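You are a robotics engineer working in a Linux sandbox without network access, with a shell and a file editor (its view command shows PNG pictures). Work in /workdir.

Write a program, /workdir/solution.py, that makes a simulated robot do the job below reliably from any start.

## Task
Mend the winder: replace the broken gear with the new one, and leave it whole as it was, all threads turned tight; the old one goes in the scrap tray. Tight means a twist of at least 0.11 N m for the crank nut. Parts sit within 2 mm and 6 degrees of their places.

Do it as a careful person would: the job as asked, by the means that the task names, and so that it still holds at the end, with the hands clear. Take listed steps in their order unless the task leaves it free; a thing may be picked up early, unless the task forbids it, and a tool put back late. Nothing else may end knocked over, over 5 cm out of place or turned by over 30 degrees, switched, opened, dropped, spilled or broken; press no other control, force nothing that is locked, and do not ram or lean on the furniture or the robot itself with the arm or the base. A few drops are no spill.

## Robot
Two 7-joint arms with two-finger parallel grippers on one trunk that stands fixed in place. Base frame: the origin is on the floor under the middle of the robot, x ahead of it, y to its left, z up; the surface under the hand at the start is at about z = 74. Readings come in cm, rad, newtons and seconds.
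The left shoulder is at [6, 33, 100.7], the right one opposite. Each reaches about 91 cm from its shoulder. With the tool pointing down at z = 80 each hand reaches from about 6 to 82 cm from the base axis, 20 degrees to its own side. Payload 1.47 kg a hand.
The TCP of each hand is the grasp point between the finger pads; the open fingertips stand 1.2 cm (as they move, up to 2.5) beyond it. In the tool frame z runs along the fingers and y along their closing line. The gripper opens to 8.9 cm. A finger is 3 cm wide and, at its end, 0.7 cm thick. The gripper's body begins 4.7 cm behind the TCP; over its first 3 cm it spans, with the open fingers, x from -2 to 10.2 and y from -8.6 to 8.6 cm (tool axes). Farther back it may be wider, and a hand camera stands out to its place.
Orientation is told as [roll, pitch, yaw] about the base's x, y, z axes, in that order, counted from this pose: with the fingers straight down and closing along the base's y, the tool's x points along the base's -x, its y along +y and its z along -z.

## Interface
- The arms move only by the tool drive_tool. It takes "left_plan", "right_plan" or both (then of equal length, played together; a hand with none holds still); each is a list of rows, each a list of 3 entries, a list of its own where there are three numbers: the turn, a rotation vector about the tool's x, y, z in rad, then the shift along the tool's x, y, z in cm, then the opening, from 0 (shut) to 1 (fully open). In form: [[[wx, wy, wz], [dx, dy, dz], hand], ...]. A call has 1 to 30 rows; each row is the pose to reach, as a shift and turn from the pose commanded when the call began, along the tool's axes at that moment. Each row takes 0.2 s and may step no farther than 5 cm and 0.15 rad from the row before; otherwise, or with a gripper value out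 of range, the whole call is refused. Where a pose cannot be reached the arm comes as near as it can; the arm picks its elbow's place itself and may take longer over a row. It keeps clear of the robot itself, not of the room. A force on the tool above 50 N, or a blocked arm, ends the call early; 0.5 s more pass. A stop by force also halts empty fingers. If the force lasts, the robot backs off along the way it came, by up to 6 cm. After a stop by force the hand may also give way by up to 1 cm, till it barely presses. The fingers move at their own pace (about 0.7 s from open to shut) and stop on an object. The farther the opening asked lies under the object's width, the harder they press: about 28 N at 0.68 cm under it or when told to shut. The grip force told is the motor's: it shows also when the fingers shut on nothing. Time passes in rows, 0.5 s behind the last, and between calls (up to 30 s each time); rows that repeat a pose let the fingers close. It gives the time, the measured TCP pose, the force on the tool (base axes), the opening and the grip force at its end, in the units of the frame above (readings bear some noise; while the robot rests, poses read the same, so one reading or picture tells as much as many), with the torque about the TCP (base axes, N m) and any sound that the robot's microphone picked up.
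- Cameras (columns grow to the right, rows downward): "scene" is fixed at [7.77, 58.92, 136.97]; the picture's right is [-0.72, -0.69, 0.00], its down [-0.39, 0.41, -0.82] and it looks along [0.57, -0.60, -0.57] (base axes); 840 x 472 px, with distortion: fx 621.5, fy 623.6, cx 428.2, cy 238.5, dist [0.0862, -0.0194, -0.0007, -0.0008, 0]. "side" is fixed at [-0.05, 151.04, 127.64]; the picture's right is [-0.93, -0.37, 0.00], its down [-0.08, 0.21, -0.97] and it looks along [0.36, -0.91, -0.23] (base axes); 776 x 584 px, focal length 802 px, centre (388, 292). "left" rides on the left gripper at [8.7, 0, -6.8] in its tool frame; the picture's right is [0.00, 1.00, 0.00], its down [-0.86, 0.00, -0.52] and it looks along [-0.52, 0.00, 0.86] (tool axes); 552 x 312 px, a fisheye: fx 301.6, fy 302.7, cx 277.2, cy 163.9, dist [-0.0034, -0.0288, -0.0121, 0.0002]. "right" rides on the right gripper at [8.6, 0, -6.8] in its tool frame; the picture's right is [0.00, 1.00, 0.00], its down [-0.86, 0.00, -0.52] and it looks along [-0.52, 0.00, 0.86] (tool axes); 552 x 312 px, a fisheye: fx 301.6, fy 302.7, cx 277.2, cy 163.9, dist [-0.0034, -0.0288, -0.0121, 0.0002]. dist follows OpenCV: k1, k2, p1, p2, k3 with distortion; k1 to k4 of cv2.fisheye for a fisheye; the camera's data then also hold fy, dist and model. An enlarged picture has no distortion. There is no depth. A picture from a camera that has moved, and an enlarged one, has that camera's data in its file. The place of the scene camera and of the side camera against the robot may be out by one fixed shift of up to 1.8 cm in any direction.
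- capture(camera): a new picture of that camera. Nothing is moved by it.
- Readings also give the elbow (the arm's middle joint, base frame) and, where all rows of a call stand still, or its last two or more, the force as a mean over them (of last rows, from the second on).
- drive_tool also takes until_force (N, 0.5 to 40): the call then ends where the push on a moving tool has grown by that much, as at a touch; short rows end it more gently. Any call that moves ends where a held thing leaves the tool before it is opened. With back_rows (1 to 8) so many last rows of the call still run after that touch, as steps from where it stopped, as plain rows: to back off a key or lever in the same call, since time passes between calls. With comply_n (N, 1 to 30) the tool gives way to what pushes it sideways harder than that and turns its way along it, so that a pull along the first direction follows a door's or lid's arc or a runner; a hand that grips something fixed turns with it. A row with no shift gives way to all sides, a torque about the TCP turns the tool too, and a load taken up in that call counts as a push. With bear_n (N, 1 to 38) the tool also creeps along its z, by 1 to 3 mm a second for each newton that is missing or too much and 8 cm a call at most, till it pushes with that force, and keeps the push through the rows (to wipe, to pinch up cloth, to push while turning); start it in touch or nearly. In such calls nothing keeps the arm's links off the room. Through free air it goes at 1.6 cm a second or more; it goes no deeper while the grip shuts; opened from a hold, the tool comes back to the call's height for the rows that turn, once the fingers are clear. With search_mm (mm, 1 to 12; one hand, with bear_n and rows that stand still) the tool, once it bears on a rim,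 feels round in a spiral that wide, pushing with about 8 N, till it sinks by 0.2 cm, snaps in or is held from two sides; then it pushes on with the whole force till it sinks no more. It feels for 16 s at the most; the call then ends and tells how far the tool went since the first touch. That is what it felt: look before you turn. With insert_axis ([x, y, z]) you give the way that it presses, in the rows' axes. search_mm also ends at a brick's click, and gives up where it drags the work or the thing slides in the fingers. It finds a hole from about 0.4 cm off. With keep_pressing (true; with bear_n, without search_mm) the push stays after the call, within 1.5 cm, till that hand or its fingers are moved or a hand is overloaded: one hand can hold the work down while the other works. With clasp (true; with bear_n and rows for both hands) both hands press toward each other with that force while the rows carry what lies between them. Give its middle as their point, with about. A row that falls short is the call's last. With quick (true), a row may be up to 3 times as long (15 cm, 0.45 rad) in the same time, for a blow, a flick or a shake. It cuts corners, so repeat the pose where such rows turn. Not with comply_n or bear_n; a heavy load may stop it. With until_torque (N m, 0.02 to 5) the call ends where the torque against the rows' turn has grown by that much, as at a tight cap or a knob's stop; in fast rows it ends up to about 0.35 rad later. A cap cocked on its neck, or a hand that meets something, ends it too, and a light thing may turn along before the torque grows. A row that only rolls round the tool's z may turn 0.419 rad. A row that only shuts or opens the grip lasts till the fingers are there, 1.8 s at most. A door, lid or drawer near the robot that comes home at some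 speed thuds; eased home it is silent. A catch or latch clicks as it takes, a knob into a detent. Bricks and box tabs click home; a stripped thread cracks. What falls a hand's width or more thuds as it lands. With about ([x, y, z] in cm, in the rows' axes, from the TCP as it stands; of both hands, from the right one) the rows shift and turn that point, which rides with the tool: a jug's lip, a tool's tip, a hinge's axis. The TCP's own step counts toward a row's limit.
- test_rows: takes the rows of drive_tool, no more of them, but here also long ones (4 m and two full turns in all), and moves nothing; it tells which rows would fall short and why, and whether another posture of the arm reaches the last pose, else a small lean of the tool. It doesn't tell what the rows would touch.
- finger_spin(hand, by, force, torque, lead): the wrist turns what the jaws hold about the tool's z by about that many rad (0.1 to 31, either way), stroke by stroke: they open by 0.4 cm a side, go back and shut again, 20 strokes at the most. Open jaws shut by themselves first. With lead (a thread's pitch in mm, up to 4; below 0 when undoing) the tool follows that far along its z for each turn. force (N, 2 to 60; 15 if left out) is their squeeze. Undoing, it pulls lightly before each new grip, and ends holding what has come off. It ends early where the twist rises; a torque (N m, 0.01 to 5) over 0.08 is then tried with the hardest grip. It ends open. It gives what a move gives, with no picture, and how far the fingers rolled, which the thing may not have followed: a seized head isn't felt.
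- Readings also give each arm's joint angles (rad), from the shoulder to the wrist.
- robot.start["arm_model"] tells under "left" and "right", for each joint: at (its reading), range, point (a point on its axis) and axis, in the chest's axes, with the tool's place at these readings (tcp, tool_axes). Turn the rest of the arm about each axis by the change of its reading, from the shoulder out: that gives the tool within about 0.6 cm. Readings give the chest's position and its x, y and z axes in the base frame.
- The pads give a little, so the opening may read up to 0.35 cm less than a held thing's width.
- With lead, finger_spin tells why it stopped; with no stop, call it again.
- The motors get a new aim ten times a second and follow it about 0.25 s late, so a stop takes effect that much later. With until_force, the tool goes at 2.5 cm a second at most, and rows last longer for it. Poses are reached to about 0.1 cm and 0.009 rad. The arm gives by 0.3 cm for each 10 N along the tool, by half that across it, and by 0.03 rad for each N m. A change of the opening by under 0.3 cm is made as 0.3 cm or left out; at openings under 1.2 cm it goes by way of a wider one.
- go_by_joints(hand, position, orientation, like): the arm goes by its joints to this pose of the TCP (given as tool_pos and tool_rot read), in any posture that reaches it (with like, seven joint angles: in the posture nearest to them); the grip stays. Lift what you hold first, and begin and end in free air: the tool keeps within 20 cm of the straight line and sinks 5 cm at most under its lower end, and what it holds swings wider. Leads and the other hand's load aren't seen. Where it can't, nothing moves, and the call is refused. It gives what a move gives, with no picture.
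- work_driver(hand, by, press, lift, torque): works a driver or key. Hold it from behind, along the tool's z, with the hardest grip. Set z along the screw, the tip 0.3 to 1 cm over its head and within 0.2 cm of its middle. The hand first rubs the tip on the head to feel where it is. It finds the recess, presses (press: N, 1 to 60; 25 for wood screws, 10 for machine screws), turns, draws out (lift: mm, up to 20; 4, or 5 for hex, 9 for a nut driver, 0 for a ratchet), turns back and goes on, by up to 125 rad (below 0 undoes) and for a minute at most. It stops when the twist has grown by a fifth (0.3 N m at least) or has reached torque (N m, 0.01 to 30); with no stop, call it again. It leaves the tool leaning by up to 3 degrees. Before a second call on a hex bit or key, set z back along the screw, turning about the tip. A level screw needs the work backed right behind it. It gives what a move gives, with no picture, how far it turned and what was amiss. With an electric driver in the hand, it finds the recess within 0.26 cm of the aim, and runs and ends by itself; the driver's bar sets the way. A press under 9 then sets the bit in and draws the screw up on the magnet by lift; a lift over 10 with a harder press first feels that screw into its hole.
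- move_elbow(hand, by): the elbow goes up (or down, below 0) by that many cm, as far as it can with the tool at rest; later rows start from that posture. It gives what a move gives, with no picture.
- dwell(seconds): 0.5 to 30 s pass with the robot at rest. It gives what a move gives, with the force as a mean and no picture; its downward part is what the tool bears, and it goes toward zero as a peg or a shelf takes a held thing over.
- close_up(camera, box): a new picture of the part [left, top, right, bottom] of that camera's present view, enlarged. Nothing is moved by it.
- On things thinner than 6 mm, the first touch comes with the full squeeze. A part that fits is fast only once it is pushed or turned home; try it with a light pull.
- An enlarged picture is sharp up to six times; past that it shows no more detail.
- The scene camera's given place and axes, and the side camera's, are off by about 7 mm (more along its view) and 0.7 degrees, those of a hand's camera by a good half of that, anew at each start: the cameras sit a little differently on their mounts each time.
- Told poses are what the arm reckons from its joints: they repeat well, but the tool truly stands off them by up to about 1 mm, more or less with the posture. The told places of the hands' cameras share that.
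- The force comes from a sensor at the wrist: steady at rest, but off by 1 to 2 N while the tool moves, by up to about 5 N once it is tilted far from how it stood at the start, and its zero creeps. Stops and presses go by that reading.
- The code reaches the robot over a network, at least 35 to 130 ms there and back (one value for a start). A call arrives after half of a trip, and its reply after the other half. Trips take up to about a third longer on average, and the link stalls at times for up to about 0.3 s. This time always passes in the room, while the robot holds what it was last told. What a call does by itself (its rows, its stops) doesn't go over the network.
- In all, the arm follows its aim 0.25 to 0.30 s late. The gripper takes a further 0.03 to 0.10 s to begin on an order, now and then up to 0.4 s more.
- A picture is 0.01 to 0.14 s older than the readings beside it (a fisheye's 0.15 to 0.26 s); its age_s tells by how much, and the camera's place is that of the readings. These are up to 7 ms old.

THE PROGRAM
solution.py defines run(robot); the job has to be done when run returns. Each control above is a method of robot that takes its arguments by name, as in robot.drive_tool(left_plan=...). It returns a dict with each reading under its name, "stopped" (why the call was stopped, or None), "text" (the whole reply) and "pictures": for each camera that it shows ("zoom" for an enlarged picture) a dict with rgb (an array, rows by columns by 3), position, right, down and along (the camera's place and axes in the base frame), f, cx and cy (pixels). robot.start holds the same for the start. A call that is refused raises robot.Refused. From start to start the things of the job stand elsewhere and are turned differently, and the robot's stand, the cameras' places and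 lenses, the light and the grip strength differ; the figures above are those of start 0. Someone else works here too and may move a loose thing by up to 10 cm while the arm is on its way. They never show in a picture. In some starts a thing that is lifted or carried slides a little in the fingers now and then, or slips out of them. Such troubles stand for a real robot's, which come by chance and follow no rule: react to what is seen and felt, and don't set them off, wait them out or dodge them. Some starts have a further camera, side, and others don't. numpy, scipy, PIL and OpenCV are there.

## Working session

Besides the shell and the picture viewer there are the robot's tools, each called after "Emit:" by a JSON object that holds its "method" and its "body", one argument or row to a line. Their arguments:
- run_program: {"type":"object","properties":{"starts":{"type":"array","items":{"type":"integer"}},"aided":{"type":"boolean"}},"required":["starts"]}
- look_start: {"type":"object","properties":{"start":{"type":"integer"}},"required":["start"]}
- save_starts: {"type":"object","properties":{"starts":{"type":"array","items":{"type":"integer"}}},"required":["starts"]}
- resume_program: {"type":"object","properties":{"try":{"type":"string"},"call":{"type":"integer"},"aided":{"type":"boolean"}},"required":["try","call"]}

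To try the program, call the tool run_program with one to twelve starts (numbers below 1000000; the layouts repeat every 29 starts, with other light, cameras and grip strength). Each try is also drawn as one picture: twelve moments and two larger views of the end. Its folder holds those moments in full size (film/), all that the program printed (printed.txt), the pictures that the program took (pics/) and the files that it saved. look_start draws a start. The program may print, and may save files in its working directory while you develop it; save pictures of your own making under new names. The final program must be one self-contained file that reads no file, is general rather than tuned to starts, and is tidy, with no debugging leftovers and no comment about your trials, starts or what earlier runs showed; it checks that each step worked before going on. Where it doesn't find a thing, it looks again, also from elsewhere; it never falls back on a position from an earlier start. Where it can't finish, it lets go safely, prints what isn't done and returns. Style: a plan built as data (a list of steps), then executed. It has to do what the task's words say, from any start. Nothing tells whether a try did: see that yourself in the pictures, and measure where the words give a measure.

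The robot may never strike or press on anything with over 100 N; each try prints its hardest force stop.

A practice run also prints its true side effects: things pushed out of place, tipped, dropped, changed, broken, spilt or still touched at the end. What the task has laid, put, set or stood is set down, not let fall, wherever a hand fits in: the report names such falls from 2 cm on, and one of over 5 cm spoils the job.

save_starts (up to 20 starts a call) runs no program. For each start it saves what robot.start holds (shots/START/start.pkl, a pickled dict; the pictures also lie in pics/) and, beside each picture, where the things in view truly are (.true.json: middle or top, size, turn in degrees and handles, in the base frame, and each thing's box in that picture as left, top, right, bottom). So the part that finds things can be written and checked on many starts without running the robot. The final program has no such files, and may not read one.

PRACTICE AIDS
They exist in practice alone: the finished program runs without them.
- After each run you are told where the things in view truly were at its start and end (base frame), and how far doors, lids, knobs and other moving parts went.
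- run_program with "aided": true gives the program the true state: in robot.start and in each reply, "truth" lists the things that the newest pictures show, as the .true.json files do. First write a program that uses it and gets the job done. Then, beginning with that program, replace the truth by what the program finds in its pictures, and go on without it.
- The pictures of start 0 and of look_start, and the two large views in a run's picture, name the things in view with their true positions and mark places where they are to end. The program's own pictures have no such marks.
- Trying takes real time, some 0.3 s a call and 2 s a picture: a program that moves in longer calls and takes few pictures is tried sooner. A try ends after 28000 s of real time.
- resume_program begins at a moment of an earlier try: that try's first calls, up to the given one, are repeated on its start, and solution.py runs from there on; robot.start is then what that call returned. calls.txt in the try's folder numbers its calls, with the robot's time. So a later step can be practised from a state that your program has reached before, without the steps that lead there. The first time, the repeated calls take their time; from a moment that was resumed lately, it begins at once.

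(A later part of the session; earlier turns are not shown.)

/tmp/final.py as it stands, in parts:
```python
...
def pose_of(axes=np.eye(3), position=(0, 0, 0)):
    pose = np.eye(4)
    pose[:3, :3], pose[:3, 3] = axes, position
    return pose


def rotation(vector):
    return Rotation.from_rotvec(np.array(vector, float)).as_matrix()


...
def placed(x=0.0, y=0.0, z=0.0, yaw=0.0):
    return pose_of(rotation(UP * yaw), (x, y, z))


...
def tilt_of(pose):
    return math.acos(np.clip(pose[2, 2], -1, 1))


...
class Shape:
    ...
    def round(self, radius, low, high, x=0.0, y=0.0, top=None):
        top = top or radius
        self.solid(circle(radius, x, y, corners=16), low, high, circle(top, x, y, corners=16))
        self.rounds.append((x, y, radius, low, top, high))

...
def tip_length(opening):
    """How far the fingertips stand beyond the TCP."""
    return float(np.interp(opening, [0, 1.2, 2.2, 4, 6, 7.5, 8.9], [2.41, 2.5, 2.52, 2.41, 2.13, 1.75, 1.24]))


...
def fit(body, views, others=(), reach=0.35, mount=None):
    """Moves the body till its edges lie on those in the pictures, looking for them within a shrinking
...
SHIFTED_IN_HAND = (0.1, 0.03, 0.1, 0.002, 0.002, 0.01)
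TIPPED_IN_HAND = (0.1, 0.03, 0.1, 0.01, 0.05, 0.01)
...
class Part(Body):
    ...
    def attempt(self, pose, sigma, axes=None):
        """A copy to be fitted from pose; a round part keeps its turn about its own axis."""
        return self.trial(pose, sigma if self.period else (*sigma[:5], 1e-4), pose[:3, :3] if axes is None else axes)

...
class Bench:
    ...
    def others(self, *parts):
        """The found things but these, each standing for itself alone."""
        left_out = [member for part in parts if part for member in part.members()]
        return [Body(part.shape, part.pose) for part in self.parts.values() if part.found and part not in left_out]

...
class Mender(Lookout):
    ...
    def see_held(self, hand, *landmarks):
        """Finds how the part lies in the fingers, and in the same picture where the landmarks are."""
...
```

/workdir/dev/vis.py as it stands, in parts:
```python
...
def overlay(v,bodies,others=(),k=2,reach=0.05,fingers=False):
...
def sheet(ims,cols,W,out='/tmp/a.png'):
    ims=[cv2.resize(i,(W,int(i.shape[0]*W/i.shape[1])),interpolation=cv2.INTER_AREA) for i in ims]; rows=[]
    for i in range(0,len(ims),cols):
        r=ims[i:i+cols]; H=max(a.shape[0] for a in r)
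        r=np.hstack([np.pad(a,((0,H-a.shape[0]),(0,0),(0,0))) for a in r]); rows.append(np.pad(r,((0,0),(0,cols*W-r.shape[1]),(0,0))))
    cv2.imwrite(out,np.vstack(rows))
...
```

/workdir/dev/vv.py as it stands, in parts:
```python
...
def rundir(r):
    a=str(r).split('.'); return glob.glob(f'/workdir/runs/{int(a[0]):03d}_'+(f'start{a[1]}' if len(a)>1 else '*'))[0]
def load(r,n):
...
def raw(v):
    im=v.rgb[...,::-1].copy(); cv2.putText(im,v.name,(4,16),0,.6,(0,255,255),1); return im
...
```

```bash
cd /workdir; sed -n 358,534p runs/053_start172/log.txt | grep -v "fit in" | cut -c1-220
```

```text
[151   674] carry_out  new gear
[151   674]  review new gear
[151   674]  = new gear [78.79 -10.87 74.77] y2.5 t0.0 seat [21.34 -1.84  0.  ]
[151   674]  choose_grasp new gear 
[151   674]  approach right new gear 
[151   674]   calibrate right new gear
[151   674]    withdraw left
[152   679]     . l drive 14  -> [43.99, 45.03, 97.72] [-0.001, 0.0, -1.567] F [-0.2, -0.7, -0.4] T [0.12, -0.02, 0.0] o 3.16 J [0.1, -0.3, -0.4, 2.3, -0.1, 1.1, 1.4]  
[153   680]    . r drive 2  -> [44.0, -45.03, 97.71] [0.0, 0.005, -1.046] F [-0.5, 0.8, 0.2] T [-0.12, -0.08, 0.0] o 8.88 J [0.1, -0.3, -0.4, 2.3, -0.1, 1.1, -2.3]  
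[154   681]    . r go_by  {'position': [44.0, -45.03, 97.71], 'orientation': [0.0, 0.005, -1.046], 'like': [0, 0.3, 0, 2.26, 0, 1.127, -2.307]} -> [43.99, -45.04, 97.72] [0.0, 0.005, -1.046] F [-0.3, 0.6, -0.2] T [-0.09,
[155   685]    . r drive 16  -> [74.8, -10.25, 86.51] [0.293, -0.069, -1.058] F [-0.1, 1.5, 0.2] T [-0.21, -0.01, -0.07] o 8.88 J [0.3, 0.8, 0.1, 1.3, -0.1, 0.8, -1.7]  
[156   685]    fit new gear v[38] (True,) score 0.83 n555 flat [78.71 -10.13 74.77] y3.0 t0.0 1.3s
[157   690]    . r drive 16  -> [76.87, -9.8, 87.18] [0.141, 0.266, -2.335] F [-0.3, 0.8, 0.2] T [-0.11, -0.04, -0.04] o 8.88 J [0.4, 0.9, -0.1, 1.1, 0.1, 0.8, -0.5]  
[158   690]    fit new gear v[39] (True,) score 0.84 n530 free [79.76 -10.86 75.15] y3.0 t0.0 1.2s
[159   695]    . r drive 16  -> [78.23, -12.65, 87.49] [-0.221, 0.208, 2.596] F [-0.2, 1.3, 0.0] T [-0.19, -0.04, -0.06] o 8.88 J [0.5, 0.9, -0.4, 1.1, 0.4, 0.9, 0.6]  
[160   695]    fit new gear v[40] (True,) score 0.84 n535 flat [79.30 -12.01 74.78] y2.9 t0.0 1.2s
[161   700]    . r drive 12  -> [71.33, -13.02, 88.93] [-0.586, 0.422, 1.867] F [-0.6, 1.3, 0.7] T [-0.13, -0.02, -0.11] o 8.88 J [1.2, 0.8, -0.9, 1.8, 0.3, 0.2, 1.4]  
[162   700]    fit new gear v[41] (True,) score 0.84 n556 flat [78.67 -12.21 74.78] y2.6 t0.0 1.2s
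[162   700]   = mount [-0.38  0.74  0.37] [-0.21 -0.3   0.15]
[163   703]   . r drive 1  -> [71.33, -13.03, 88.92] [-0.586, 0.422, 1.867] F [-0.6, 1.6, 0.5] T [-0.16, -0.03, -0.14] o 3.24 J [1.2, 0.8, -0.9, 1.8, 0.3, 0.2, 1.4]  
[164   707]   . r drive 17  -> [76.32, -11.27, 83.91] [-0.002, 0.351, -3.1] F [-0.6, 1.2, 0.3] T [-0.16, -0.08, -0.06] o 3.24 J [0.5, 0.8, -0.3, 1.3, 0.1, 0.7, 0.2]  
[165   707]   fit new gear v[42] (False,) score 0.87 n501 flat [78.74 -11.17 74.79] y2.7 t0.0 0.1s
[166   708]   . r drive 1  -> [76.76, -11.27, 83.08] [-0.001, 0.351, -3.093] F [-0.2, 1.4, 0.7] T [-0.18, -0.01, -0.06] o 3.24 J [0.5, 0.9, -0.3, 1.3, 0.1, 0.7, 0.2]  
[167   711]   . r drive 11 {'until_force': 5} -> [77.86, -11.18, 79.67] [-0.002, 0.349, -3.093] F [0.1, 1.1, 0.0] T [-0.14, 0.0, -0.06] o 3.24 J [0.5, 1.0, -0.2, 1.2, 0.2, 0.6, 0.2]  
[168   713]  . r drive 1  -> [77.86, -11.21, 79.7] [-0.002, 0.349, -3.091] F [-0.6, 1.2, 0.4] T [-0.16, -0.06, -0.07] o 1.4 J [0.5, 1.0, -0.2, 1.2, 0.2, 0.6, 0.2]  
[168   713]  lift right new gear
[169   714]   . r drive 3 {'until_force': 9} -> [77.86, -11.2, 80.73] [-0.002, 0.349, -3.091] F [-0.1, 0.8, -0.9] T [-0.11, -0.03, -0.05] o 1.4 J [0.5, 1.0, -0.2, 1.2, 0.1, 0.7, 0.2]  
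[169   714]  park right
[169   714]   lay right 
[169   714]    carry right 
[170   718]     . r drive 16  -> [53.51, 9.05, 81.85] [0.0, 0.349, -3.093] F [-0.4, 0.8, -0.4] T [-0.11, -0.04, -0.04] o 1.4 J [1.2, 0.6, -0.4, 1.8, -0.0, 0.5, 0.8]  
[171   722]     . r drive 6 {'until_force': 5} -> [48.62, 13.11, 80.37] [0.0, 0.349, -3.093] F [-0.3, 1.1, -0.4] T [-0.14, -0.03, -0.06] o 1.4 J [1.3, 0.6, -0.4, 1.8, -0.0, 0.5, 0.9]  
[171   722]    see_held right
[172   722]    = new gear [49.42 13.10 75.52] y2.9 t0.1 seat [22.17 -1.11  0.  ]
[173   723]    . r drive 1  -> [48.62, 13.1, 80.34] [0.0, 0.349, -3.093] F [-0.2, 0.9, -0.6] T [-0.11, -0.04, -0.05] o 1.4 J [1.3, 0.6, -0.4, 1.8, -0.0, 0.5, 0.9]  
[174   724]    . r drive 3 {'until_force': 4} -> [48.65, 13.16, 79.45] [0.0, 0.349, -3.093] F [-0.3, 1.1, -0.7] T [-0.15, -0.04, -0.06] o 1.4 J [1.3, 0.7, -0.4, 1.8, -0.0, 0.5, 0.9]  
[175   727]    . r drive 10 {'until_force': 2.5} -> [48.7, 13.21, 78.89] [-0.002, 0.351, -3.093] F [0.0, 1.3, 0.7] T [-0.12, -0.02, -0.07] o 1.4 J [1.3, 0.7, -0.4, 1.8, -0.0, 0.5, 0.9] row 8: F changed by as much as was 
[175   727]    release right new gear
[176   728]     . r drive 1  -> [48.64, 13.1, 78.9] [-0.002, 0.351, -3.093] F [-0.4, 1.0, 0.3] T [-0.12, -0.05, -0.05] o 3.16 J [1.3, 0.7, -0.4, 1.8, -0.0, 0.5, 0.9]  
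[177   730]     . r drive 5  -> [48.31, 13.06, 83.36] [-0.002, 0.351, -3.093] F [-0.5, 1.1, 0.4] T [-0.15, -0.05, -0.06] o 3.16 J [1.3, 0.6, -0.5, 1.8, -0.0, 0.6, 0.9]  
[177   730]    = new gear [49.51 13.21 74.04] y2.9 t0.1 seat [22.1  -2.59  0.  ]
[177   730]  review new gear
[177   730]   locate new gear
[177   730]    inspect new gear
[178   731]     . r drive 6  -> [51.31, 13.39, 86.43] [0.003, 0.002, -3.091] F [-0.2, 0.7, -0.2] T [-0.09, -0.03, 0.0] o 3.16 J [1.0, 0.7, -0.3, 1.3, 0.2, 1.1, 0.6]  
[179   731]     fit new gear v[44] (False,) score 0.84 n552 flat [49.44 13.23 73.98] y3.0 t0.0 0.2s
[179   731]   = new gear [49.44 13.23 73.98] y3.0 t0.0 seat [22.17 -2.65  0.  ]
[179   731]  = new gear [49.44 13.23 73.98] y3.0 t0.0 seat [22.17 -2.65  0.  ]
[179   731]  choose_grasp new gear 
[179   731]  approach left new gear 
[179   731]   withdraw right
[180   736]    . r drive 20  -> [43.94, -44.97, 97.77] [-0.002, 0.0, -3.14] F [-0.5, 0.8, -0.5] T [-0.11, -0.09, 0.0] o 3.16 J [0.6, -0.4, -0.8, 2.3, -0.3, 1.2, -0.1]  
[181   738]   . l drive 2  -> [44.01, 44.97, 97.7] [-0.002, 0.0, -1.567] F [0.2, -0.1, -0.6] T [0.03, 0.03, 0.0] o 3.16 J [0.1, -0.3, -0.4, 2.3, -0.1, 1.1, 1.4]  
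[182   739]   . l go_by  {'position': [44.01, 44.97, 97.7], 'orientation': [-0.002, 0.0, -1.567], 'like': [0, 0.3, 0, 2.264, 0, 1.126, 1.367]} -> [44.01, 44.97, 97.69] [-0.002, 0.0, -1.567] F [0.1, -0.2, -0.8] T [0.05, 0
[183   742]   . l drive 13  -> [49.51, 13.24, 83.16] [0.0, 0.002, -1.518] F [0.0, 0.0, -0.3] T [0.02, 0.0, 0.01] o 3.16 J [0.0, 0.2, 0.4, 2.2, -0.1, 0.7, 2.2]  
[184   742]   fit new gear v[45] (False,) score 0.84 n528 flat [49.42 13.43 73.97] y3.0 t0.0 0.2s
[185   743]   . l drive 1  -> [49.41, 13.4, 82.11] [0.0, 0.002, -1.518] F [-0.1, -0.1, -0.7] T [0.03, -0.01, 0.01] o 3.16 J [0.0, 0.3, 0.4, 2.2, -0.2, 0.7, 2.2]  
[186   746]   . l drive 10 {'until_force': 5} -> [49.44, 13.46, 78.59] [0.0, 0.002, -1.518] F [0.1, 0.0, -0.7] T [0.01, 0.02, 0.01] o 3.16 J [0.1, 0.3, 0.4, 2.2, -0.2, 0.6, 2.2]  
[187   747]  . l drive 1  -> [49.47, 13.44, 78.69] [0.0, 0.002, -1.518] F [0.3, -0.3, -0.9] T [0.05, 0.05, 0.01] o 0.72 J [0.1, 0.3, 0.4, 2.2, -0.2, 0.6, 2.2]  
[187   747]  recover new gear
[188   748]   . l drive 1  -> [49.46, 13.46, 78.58] [0.0, 0.002, -1.518] F [0.2, -0.4, -0.8] T [0.07, 0.03, 0.01] o 3.24 J [0.1, 0.3, 0.4, 2.2, -0.2, 0.6, 2.2]  
[189   750]   . l drive 6  -> [49.37, 13.48, 84.6] [0.0, 0.002, -1.518] F [0.0, -0.4, -0.8] T [0.07, 0.01, 0.01] o 3.24 J [0.0, 0.2, 0.4, 2.2, -0.1, 0.8, 2.1]  
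[189   750]  review new gear
[189   750]   locate new gear
[189   750]    hunt new gear
[190   752]     . l drive 6  -> [49.12, 19.18, 93.18] [0.0, 0.002, -1.518] F [0.0, -0.4, -0.9] T [0.06, -0.01, 0.01] o 3.24 J [-0.0, -0.0, 0.4, 2.2, 0.0, 1.0, 1.9]  
[191   753]     . l drive 1  -> [49.13, 19.17, 93.2] [0.0, 0.002, -1.518] F [0.0, -0.4, -0.6] T [0.06, 0.0, 0.01] o 8.88 J [-0.0, -0.0, 0.4, 2.2, 0.0, 1.0, 1.9]  
[192   753]     sight new gear v[46] [49.42 13.43 75.98] 4s 0.71 [45.89 18.44 74.14] y3.0 t0.0 next 0.36/t7 0.30/t9 0.22/t41 0.21/t29 0.22/t
[192   753]     examine new gear
[193   759]      . l drive 4  -> [45.7, 21.57, 88.61] [-0.002, -0.007, -1.52] F [0.3, -0.1, -0.6] T [0.03, 0.04, 0.01] o 8.88 J [-0.1, -0.1, 0.3, 2.4, 0.0, 0.8, 1.9]  
[195   762]      . l drive 13  -> [48.88, 19.43, 88.68] [0.001, -0.003, -2.826] F [0.3, -0.1, -0.9] T [0.03, 0.04, 0.01] o 8.88 J [-0.0, 0.0, 0.3, 2.2, -0.0, 0.9, 0.6]  
[196   762]      sight new gear v[47, 48] [45.89 18.44 75.77] 6s 0.71 [45.85 18.46 73.99] y3.0 t0.2 next 
[196   762]      fit new gear v[47, 48] (True,) score 0.71 n1117 flat [45.84 18.46 73.98] y2.9 t0.0 2.0s
[196   762]   = new gear [45.84 18.46 73.98] y2.9 t0.0 seat [27.05 -2.66  0.  ]
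[196   762]  = new gear [45.84 18.46 73.98] y2.9 t0.0 seat [27.05 -2.66  0.  ]
[196   762]  choose_grasp new gear 
[196   762]  approach left new gear 
[197   772]   . l drive 1  -> [48.88, 19.43, 88.69] [0.001, -0.003, -2.824] F [0.1, -0.2, -0.7] T [0.04, 0.01, 0.01] o 3.2 J [-0.0, 0.0, 0.3, 2.2, -0.0, 0.9, 0.6]  
[198   773]   . l drive 5  -> [45.81, 18.39, 83.11] [0.002, -0.003, -3.093] F [0.3, -0.4, -0.4] T [0.07, 0.05, 0.01] o 3.2 J [0.0, 0.1, 0.3, 2.4, -0.0, 0.7, 0.4]  
[199   773]   fit new gear v[49] (False,) score 0.86 n525 flat [45.87 18.50 73.97] y3.0 t0.0 0.2s
[200   774]   . l drive 1  -> [45.9, 18.47, 82.1] [0.002, -0.003, -3.093] F [0.0, -0.2, -0.3] T [0.04, 0.0, 0.01] o 3.2 J [0.0, 0.1, 0.3, 2.4, -0.1, 0.7, 0.4]  
[201   777]   . l drive 10 {'until_force': 5} -> [45.89, 18.49, 78.66] [-0.002, 0.007, -3.093] F [0.4, -0.4, -0.6] T [0.07, 0.06, 0.01] o 3.2 J [0.0, 0.2, 0.3, 2.4, -0.1, 0.5, 0.5]  
[202   779]  . l drive 1  -> [45.89, 18.51, 78.64] [0.0, 0.007, -3.093] F [0.2, -0.2, -0.5] T [0.04, 0.04, 0.0] o 1.4 J [0.0, 0.2, 0.3, 2.4, -0.1, 0.5, 0.5]  
[202   779]  lift left new gear
[203   780]   . l drive 3 {'until_force': 9} -> [45.93, 18.49, 79.67] [-0.002, 0.007, -3.091] F [0.1, -0.3, -1.4] T [0.04, 0.01, 0.01] o 1.4 J [0.0, 0.2, 0.3, 2.4, -0.1, 0.6, 0.5]  
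[203   780]  insert left
[203   780]   line_up left
[203   780]    carry left 
[204   783]     . l drive 13  -> [65.4, 11.33, 86.61] [-0.004, 0.002, 3.037] F [0.0, 0.1, -1.5] T [0.0, 0.0, 0.02] o 1.4 J [0.1, 0.7, 0.3, 1.4, -0.2, 1.1, 0.4]  
[205   787]     . l drive 5 {'until_force': 5} -> [71.26, 9.09, 86.7] [0.0, 0.002, 2.991] F [-0.1, -0.1, -1.2] T [0.01, -0.02, 0.01] o 1.4 J [0.2, 1.0, 0.3, 0.9, -0.3, 1.3, 0.3]  
[205   787]    see_held left winder
[206   787]     fit winder v[50] (False,) score 0.55 n818 flat [71.36 9.10 74.78] y-97.9 t0.0 0.3s
[206   787]    = new gear [71.26 9.12 82.09] y-8.2 t0.1 seat [0.1  5.47 0.  ]
[207   792]    . l drive 3 {'until_force': 3} -> [71.39, 9.08, 86.17] [0.0, 0.002, 2.991] F [0.2, -0.6, -1.1] T [0.1, 0.03, 0.0] o 1.4 J [0.2, 1.0, 0.3, 0.9, -0.3, 1.3, 0.3]  
[208   795]   . l drive 30 {'until_force': 3} -> [71.35, 9.09, 84.69] [0.0, 0.0, 2.991] F [-0.5, -0.6, -0.5] T [0.11, 0.04, 0.01] o 1.4 J [0.2, 1.0, 0.3, 0.9, -0.3, 1.3, 0.3] row 13: F changed by as much as was asked; th
[209   801]   . l drive 1 {'bear_n': 5, 'search_mm': 2, 'insert_axis': [-0.0006117528379415404, 0.00012071355340655772, 0.999999805593333]} -> [71.27, 9.12, 81.32] [0.002, 0.007, 2.997] F [0.4, -0.5, -0.2] T [0.06, 0.0, 
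[210   802]   . l drive 4 {'until_force': 3} -> [71.28, 9.12, 81.32] [0.002, 0.005, 2.997] F [0.3, -0.4, 0.1] T [0.06, 0.0, 0.0] o 1.4 J [0.2, 1.0, 0.3, 1.0, -0.3, 1.2, 0.3] row 3: F changed by as much as was asked; the 
[210   802]   release left new gear
[211   804]    . l drive 1  -> [71.27, 9.12, 81.31] [0.002, 0.005, 2.997] F [0.1, -0.4, -0.4] T [0.07, 0.01, 0.0] o 3.16 J [0.2, 1.0, 0.3, 1.0, -0.3, 1.2, 0.3]  
[212   805]    . l drive 5  -> [71.25, 9.16, 85.79] [0.002, 0.005, 2.997] F [0.1, -0.3, -0.6] T [0.06, 0.02, 0.01] o 3.16 J [0.2, 1.0, 0.3, 0.9, -0.3, 1.3, 0.3]  
[212   805]   = new gear [71.30 9.14 76.71] y-7.9 t0.3 seat [0.08 0.09 0.01]
[212   805]  review new gear
[213   810]   . l drive 19  -> [71.5, 17.6, 94.33] [0.002, -0.005, -1.452] F [0.3, -0.6, -0.7] T [0.1, 0.05, -0.01] o 3.16 J [0.2, 0.8, -0.0, 1.0, 0.0, 1.4, 1.9]  
[215   815]   . l drive 21  -> [70.18, 13.18, 94.3] [-0.002, 0.002, 2.328] F [-0.2, -0.4, -0.6] T [0.08, -0.02, 0.0] o 3.16 J [0.1, 0.8, 0.4, 1.0, -0.3, 1.4, -0.4]  
[216   818]   . l drive 14  -> [69.44, 10.49, 94.37] [-0.004, 0.002, 0.906] F [0.4, -0.4, -0.5] T [0.07, 0.06, 0.0] o 3.16 J [0.0, 0.9, 0.6, 0.9, -0.5, 1.4, -1.7]  
[217   818]   fit winder v[51, 52] (False,) score 0.71 n1866 flat [71.23 9.11 74.79] y-98.7 t0.1 0.8s
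[217   818]   fit new gear v[51, 52] (False,) score 0.66 n1031 free [71.23 9.10 76.68] y-8.0 t0.2 0.3s
[217   818]  = new gear [71.23 9.10 76.68] y-8.0 t0.2 seat [0.01 0.05 0.  ]
[217   818] carry_out  guard
```

```bash
cd /workdir; grep -n "SHIFTED_IN_HAND\|TIPPED_IN_HAND" src/*.py | head -3; cat > dev/h1.py <<'E'
import sys; sys.argv[0]='x'
exec(open('/workdir/dev/vv.py').read())
ims=[]
for r,n in [('53.181',17),('53.181',19),('40.136',None)]:
    ns=[n] if n else [int(os.path.basename(f)[1:4]) for f in sorted(glob.glob(rundir(r)+'/o*see_held.jpg'))][-3:]
    for n in ns:
        v=load(r,n); part=v.bench.parts['cone']; tool=v.d['tool']; others=v.bench.others(part)
        tips=tool@placed(z=tip_length(v.d['opening'])-0.5); res=[]
        for pitch in (0,.3,-.3,.5,-.5,.7,-.7,.9,-.9):
            for sigma,slide in itertools.product((SHIFTED_IN_HAND,TIPPED_IN_HAND),np.arange(0,3.3,.4)):
                pose=tips@pose_of(rotation([0,pitch,0]),(0,0,slide))@inverse(tips)@part.pose
                c=fit(part.attempt(pose,sigma,tool[:3,:3]),[v],others); res.append((c.score,pitch,slide,c))
        res.sort(key=lambda e:-e[0]); print(r,n,v.d['opening'],[(round(s,2),p,round(sl,1),round(math.degrees(tilt_of(c.pose)))) for s,p,sl,c in res[:6]])
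        ims.append(overlay(v,[res[0][3]],others) if 'overlay' in globals() else raw(v))
sheet(ims,3,500)
E
python dev/h1.py
```

```text
src/e_bench.py:11:SHIFTED_IN_HAND = (0.1, 0.03, 0.1, 0.002, 0.002, 0.01)
src/e_bench.py:12:TIPPED_IN_HAND = (0.1, 0.03, 0.1, 0.01, 0.05, 0.01)
src/f_job.py:354:            for sigma, slide in itertools.product((SHIFTED_IN_HAND, TIPPED_IN_HAND), slides):
53.181 17 3.2 [(np.float64(0.26), 0.7, np.float64(3.2), 39), (np.float64(0.25), 0.9, np.float64(2.8), 52), (np.float64(0.25), -0.7, np.float64(3.2), 40), (np.float64(0.25), -0.9, np.float64(2.8), 50), (np.float64(0.24), 0.9, np.float64(3.2), 49), (np.float64(0.24), 0.5, np.float64(2.8), 27)]
53.181 19 3.2 [(np.float64(0.29), 0.7, np.float64(2.8), 36), (np.float64(0.27), 0.5, np.float64(2.0), 29), (np.float64(0.26), -0.9, np.float64(1.2), 52), (np.float64(0.26), 0.5, np.float64(2.4), 26), (np.float64(0.25), 0.5, np.float64(2.0), 27), (np.float64(0.25), 0.7, np.float64(2.4), 37)]
40.136 53 3.47 [(np.float64(0.32), 0, np.float64(0.0), 0), (np.float64(0.3), 0, np.float64(0.0), 1), (np.float64(0.23), 0, np.float64(0.4), 0), (np.float64(0.2), -0.3, np.float64(2.4), 17), (np.float64(0.19), 0.3, np.float64(0.8), 17), (np.float64(0.19), 0.5, np.float64(1.2), 30)]
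40.136 54 3.41 [(np.float64(0.58), 0, np.float64(0.0), 1), (np.float64(0.56), 0, np.float64(0.0), 0), (np.float64(0.47), 0, np.float64(0.4), 1), (np.float64(0.47), 0, np.float64(0.4), 0), (np.float64(0.3), 0.3, np.float64(0.8), 16), (np.float64(0.28), 0.3, np.float64(0.8), 17)]
40.136 57 3.6 [(np.float64(0.62), 0, np.float64(0.0), 1), (np.float64(0.47), 0, np.float64(0.0), 0), (np.float64(0.45), 0, np.float64(0.4), 0), (np.float64(0.45), 0, np.float64(0.4), 1), (np.float64(0.29), 0, np.float64(0.8), 2), (np.float64(0.27), 0.5, np.float64(0.8), 27)]
```

View /tmp/a.png

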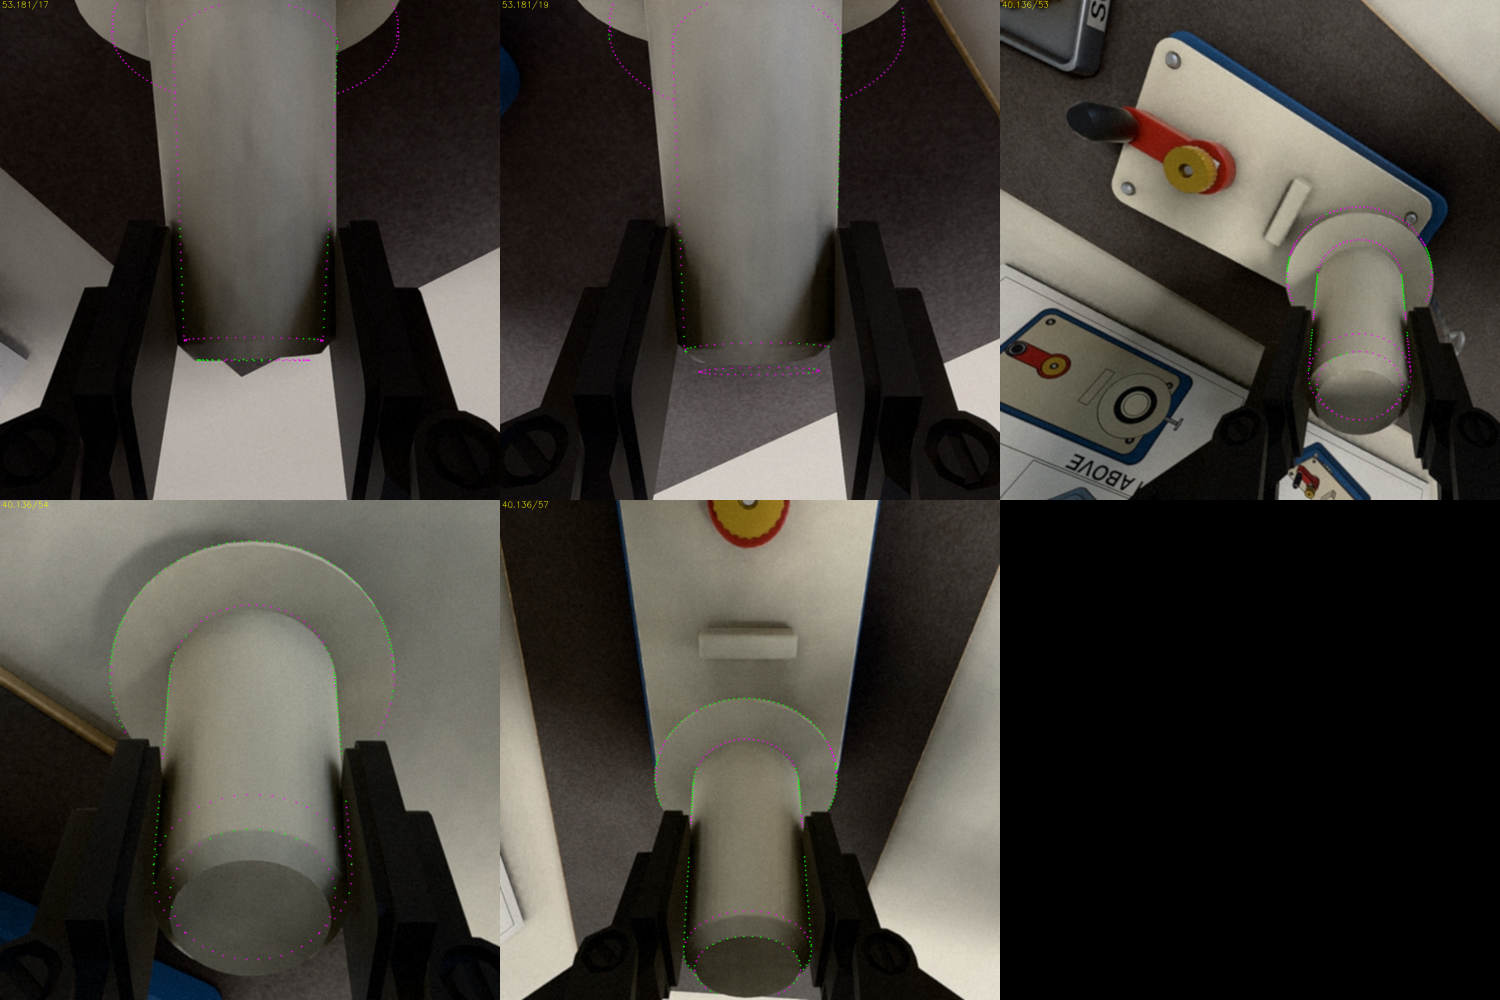

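```bash
cd /workdir; sed -n 1,110p src/e_bench.py; grep -n -A52 "^def fit" src/c_vision.py
```

```text
# ------------------------------------------------------------------ the things on the table

TABLE = 74.0
BLURRED_GEAR = blurred_gear_shape()
RESTING = (0.5, 0.5, 0.01, 0.001, 0.001, 0.2)
LEVEL = (0.5, 0.5, 0.5, 0.001, 0.001, 0.2)
LOOSE = (0.5, 0.5, 0.3, 0.1, 0.1, 0.2)
TUMBLED = (1.0, 1.0, 1.0, 0.3, 0.3, 0.3)
SHIFTED_IN_HAND = (0.1, 0.03, 0.1, 0.002, 0.002, 0.01)
TIPPED_IN_HAND = (0.1, 0.03, 0.1, 0.01, 0.05, 0.01)

# Where the fingertips go on an upright part, in how many equal ways, and how wide it is there.
Grip = collections.namedtuple("Grip", "x height yaw ways width")
# A place to take a part in any attitude, across its axis or endwise.
Pinch = collections.namedtuple("Pinch", "x height endwise width")
# The tool's pose in a part's frame before and after the fingers close, the part's width there, how awkward it is.
Grasp = collections.namedtuple("Grasp", "arrival pose width drawback")


class Part(Body):
    """A thing of the job. It looks the same after a turn by period (0 if round). On the winder its
    foot lies at seat, and it is free of its guides once the foot is above entry. After a fall it may
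    be tilted as far as tumble says. Seen more flatly than at glance, it looks like any straight edge.
    The fingers open to spread before they take it."""

    def __init__(self, name, shape, period, hue="any", teeth=0, seat=(0, 0, 0), entry=0.0, tumble=(0, 1),
                 glance=0.0, spread=0.0, grip=None, pinches=()):
        super().__init__(shape)
        self.name, self.period, self.hue, self.teeth = name, period, hue, teeth
        self.seat, self.entry = placed(*seat), entry
        self.attitudes, self.glance = list(attitudes(*tumble, period < TURN)), glance
        self.spread, self.grip, self.pinches = spread, grip, pinches
        self.found = self.sure = False

    @property
    def toppled(self):
        return bool(self.pinches) and tilt_of(self.pose) > 0.9

    def attempt(self, pose, sigma, axes=None):
        """A copy to be fitted from pose; a round part keeps its turn about its own axis."""
        return self.trial(pose, sigma if self.period else (*sigma[:5], 1e-4), pose[:3, :3] if axes is None else axes)

    def grasps(self):
        """The grasps by its grip, straight and pitched about the closing line."""
        grip = self.grip
        for pitch, way in itertools.product((0, 0.2, -0.2, 0.35, -0.35, 0.5, -0.5), range(grip.ways)):
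            tips = placed(grip.x, 0, grip.height + 1.1 * math.tan(abs(pitch)), grip.yaw + way * TURN / grip.ways)
            pose = backed(tips @ leaning(pitch), tip_length(grip.width))
            yield Grasp(pose, pose, grip.width, abs(pitch))

    def pinch_grasps(self, skew=0.0):
        """The grasps that close level on its pinches as it lies, and swing it round by skew as they do."""
        (x, y, z), hand = self.pose[:3, 2], (finger_shape(self.spread), palm_shape(self.spread))
        standing = abs(z) > 0.95
        for pinch in (pinch for pinch in self.pinches if not pinch.endwise or abs(z) < 0.35):
            middle = apply(self.pose, (pinch.x, 0, pinch.height))
            yaws = math.atan2(y, x) + pinch.endwise * TURN / 4 + np.arange(0, TURN, TURN / (24 if standing else 2))
            pitches = (-0.5, 0, 0.5) if standing else np.arange(-0.5, 1.0, 0.2)
            for yaw, pitch, aside, depth in itertools.product(yaws, pitches, (0, 0.6, -0.6, 1, -1), (1.0, 0.6, 0.3)):
                tool = leaning(pitch) @ placed(aside, 0, depth - tip_length(pinch.width))
                arrival, pose = (inverse(self.pose) @ placed(*middle, yaw + turn) @ tool for turn in (skew, 0))
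                if not any(Body(shape, arrival).holds(self.shape.cloud, 0.1).any() for shape in hand):
                    yield Grasp(arrival, pose, pinch.width, 2 + pitch ** 2 + 2 * aside ** 2 - 1.5 * depth)


class Bench:
    """What is known of the board and the things on it. The parts on the winder ride on its base."""

    def __init__(self):
        gear = dict(period=TURN / 4, teeth=32, seat=(0, 0, 1.85), entry=6.5, tumble=(0.9, 0.22),
                    glance=0.2, spread=3.2, grip=Grip(0, 2.15, 0, 4, 1.41))
        self.parts = {part.name: part for part in [
            Part("winder", base_shape(), TURN),
            Part("scrap tray", tray_shape(), TURN / 2),
            Part("idler", idler_shape(), TURN / 16, seat=(IDLER_X, 0, 1.85)),
            Part("pinion", pinion_shape(), TURN / 4, teeth=12, seat=(PINION_X, 0, 1.85)),
            Part("broken gear", gear_shape(), hue="yellow", **gear),
            Part("new gear", gear_shape(), hue="pale", **gear),
            Part("guard", guard_shape(), TURN, "pale", seat=(0, 0, 3.05), entry=6.5, tumble=(0.66, 0.22),
                 glance=0.45, spread=2.8, grip=Grip(-4.79, 0.65, TURN / 4, 2, 1.01)),
            Part("crank", crank_shape(), TURN, "red", seat=(0, 0, 3.78), entry=6.5, tumble=(math.pi, 0.52),
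                 spread=3.4, grip=Grip(3.1, 0.25, 0, 2, 1.76),
                 pinches=[Pinch(3.9, 2.9, False, 1.5), Pinch(1.0, 0.6, True, 1.1)]),
            Part("nut", nut_shape(), 0, "yellow", seat=(0, 0, 5.35), entry=6.5, tumble=(math.pi, 0.39),
                 spread=3.4, grip=Grip(0, 0.28, 0, 12, 2.04),
                 pinches=[Pinch(0, 0.8, False, 2.04), Pinch(0, 0.7, True, 1.4)]),
            Part("cone", cone_shape(), 0, "pale", seat=(PINION_X, 0, 3.78), entry=5.2, tumble=(1.85, 0.26),
                 spread=6.0, grip=Grip(0, 5.45, 0, 12, 3.59), pinches=[Pinch(0, 5.6, False, 3.75)])]}
        on_long_edge = [pose_of(rotation([side * tilt, 0, 0])) for side in (1, -1) for tilt in (0.88, 1.1, 1.32)]
        self.parts["guard"].attitudes += on_long_edge
        self.board = Body(board_shape(), placed(60, 0, TABLE, -TURN / 4), (2, 2, 0.02, 0.001, 0.001, 0.2))
        self.base, self.tray = self.parts["winder"], self.parts["scrap tray"]
        for part in self.parts.values():
            if part.seat[2, 3] and part.name != "new gear":
                part.move_to(part.seat)
                self.mount(part)
                part.found = part.sure = True

    def mount(self, part):
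        self.unmount(part)
        self.base.riders.append(part)

    def unmount(self, part):
        self.base.riders = [rider for rider in self.base.riders if rider is not part]

    def others(self, *parts):
        """The found things but these, each standing for itself alone."""
        left_out = [member for part in parts if part for member in part.members()]
165:def fit(body, views, others=(), reach=0.35, mount=None):
166-    """Moves the body till its edges lie on those in the pictures, looking for them within a shrinking
167-    reach (cm). A camera's mount, if given, is moved too."""
168-    prior, axes = body.pose.copy(), np.kron(np.eye(2), body.axes)
169-    stiffness = np.diag(np.array([*body.sigma, *MOUNT_SIGMA], float) ** -2)
170-    stiffness[:6, :6] = axes @ stiffness[:6, :6] @ axes.T
171-    for reach in np.geomspace(reach, 0.05, 1 + math.ceil(2 * math.log(reach / 0.05))):
172-        edges, total = [], 0
173-        for view in views:
174-            points, tangents = body.edges(view.eye)
175-            shown, total = view.shows(points, others), total + len(points)
176-            if shown.sum() > 2:
177-                edges.append((view, apply(inverse(body.pose), points[shown]), tangents[shown] @ body.pose[:3, :3]))
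178-        for _ in range(3):
179-            gone = np.concatenate([twist(body.pose, prior), np.zeros(6) if mount is None else twist(mount, np.eye(4))])
180-            normal, pull, hits = stiffness.copy(), -stiffness @ gone, []
181-            for view, points, tangents in edges:
182-                points = apply(body.pose, points)
183-                offset, way, clear, scale = view.match(points, tangents @ body.pose[:3, :3].T, reach)
184-                width = np.maximum(reach, 1.5 / scale)
185-                weight = clear * np.maximum(1 - (offset / width) ** 2, 0) ** 2 / width ** 2
186-                camera = -view.pose[:3, :3] * (view.mount is mount)
187-                rows = np.hstack([way, np.cross(points - body.pose[:3, 3], way),
188-                                  way @ camera, np.cross(points - view.eye, way) @ camera])
189-                normal += rows.T @ (rows * weight[:, None])
190-                pull += rows.T @ (offset * weight)
191-                hits.append(clear * (np.abs(offset) < np.maximum(0.04, 1.2 / scale)))
192-            step = np.linalg.solve(normal, pull)
193-            body.move_to(pose_of(rotation(step[3:6]) @ body.pose[:3, :3], body.pose[:3, 3] + step[:3]))
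194-            body.seen = sum(map(len, hits))
195-            body.score = min([sum(map(np.sum, hits)) / max(body.seen, min(0.4 * total, 150 * len(views)), 1)]
196-                             + [2 * found.mean() for found in hits if len(found) > 0.2 * body.seen])
197-            if mount is not None:
198-                mount[:] = mount @ pose_of(rotation(step[9:]), step[6:9])
199-    return body
200-
201-
202-def best_of(bodies):
203-    return max(bodies, key=lambda body: body.score)
204-
205-
206-def edge_directions(view, grid, z, cell):
207-    """The doubled direction of the edges in a picture laid onto the plane z, as a complex field."""
208-    tones, covered = view.from_above(grid, z, cell)
209-    slope = cv2.Sobel(tones, cv2.CV_32F, 1, 0) + 1j * cv2.Sobel(tones, cv2.CV_32F, 0, 1)
210-    doubled = -np.sum(slope ** 2, axis=2)
211-    real, imaginary, energy = (cv2.GaussianBlur(layer * covered, (0, 0), 0.9)
212-                               for layer in (doubled.real, doubled.imag, np.sum(np.abs(slope) ** 2, axis=2)))
213-    return (real + 1j * imaginary) / (energy + (16 * view.grain) ** 2)
214-
215-
216-def search(body, views, span, period=TURN, count=4, allowed=None, coarseness=1):
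217-    """The poses at which the body's edges best match the pictures, when it is shifted level by up to
```

```bash
cd /workdir; cat > dev/h1.py <<'E'
import sys; sys.argv[0]='x'
exec(open('/workdir/dev/vv.py').read())
ims=[]
SW=(0.5,0.1,0.5,0.06,0.15,0.06)
for r,n in [('53.181',17),('53.181',19),('40.136',51),('40.136',52),('40.136',53),('40.136',54)]:
        v=load(r,n); part=v.bench.parts['cone']; tool=v.d['tool']; others=v.bench.others(part)
        tips=tool@placed(z=tip_length(v.d['opening'])-0.5); res=[]; t0=time.time()
        for pitch in (0,.25,-.25,.5,-.5,.75,-.75):
            for slide in (0,1,2,3):
                pose=tips@pose_of(rotation([0,pitch,0]))@placed(z=slide)@inverse(tips)@part.pose
                c=fit(part.attempt(pose,SW,tool[:3,:3]),[v],others,0.9); res.append((float(c.score),pitch,slide,c))
        res.sort(key=lambda e:-e[0]); print(r,n,v.d['opening'],round(time.time()-t0),[(round(s,2),p,round(sl,1),round(math.degrees(tilt_of(c.pose)))) for s,p,sl,c in res[:6]])
        ims.append(overlay(v,[res[0][3]],others))
sheet(ims,3,500)
E
python dev/h1.py
```

```text
53.181 17 3.2 2 [(0.54, 0.75, 2, 46), (0.32, -0.75, 2, 45), (0.31, 0.5, 2, 27), (0.31, 0.25, 3, 10), (0.3, 0.75, 3, 42), (0.3, 0.5, 1, 23)]
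53.181 19 3.2 2 [(0.75, 0.75, 3, 47), (0.75, 0.75, 2, 47), (0.36, 0.5, 3, 27), (0.34, 0.5, 2, 28), (0.3, 0.25, 3, 9), (0.28, 0.75, 1, 48)]
40.136 51 3.53 2 [(0.61, 0, 0, 2), (0.61, -0.25, 0, 2), (0.6, 0, 1, 2), (0.39, -0.25, 1, 7), (0.37, -0.25, 2, 16), (0.32, 0, 2, 5)]
40.136 52 3.53 2 [(0.4, 0, 0, 4), (0.29, 0, 1, 4), (0.29, -0.25, 2, 19), (0.27, -0.75, 0, 47), (0.24, 0, 2, 7), (0.23, -0.25, 0, 22)]
40.136 53 3.47 2 [(0.65, 0, 0, 1), (0.55, -0.25, 0, 12), (0.52, 0, 1, 9), (0.51, -0.25, 1, 12), (0.27, -0.25, 2, 19), (0.27, -0.75, 3, 44)]
40.136 54 3.41 2 [(0.7, 0, 0, 5), (0.5, 0, 1, 5), (0.39, -0.25, 1, 11), (0.39, -0.25, 2, 10), (0.36, 0, 2, 8), (0.32, -0.75, 0, 42)]
```

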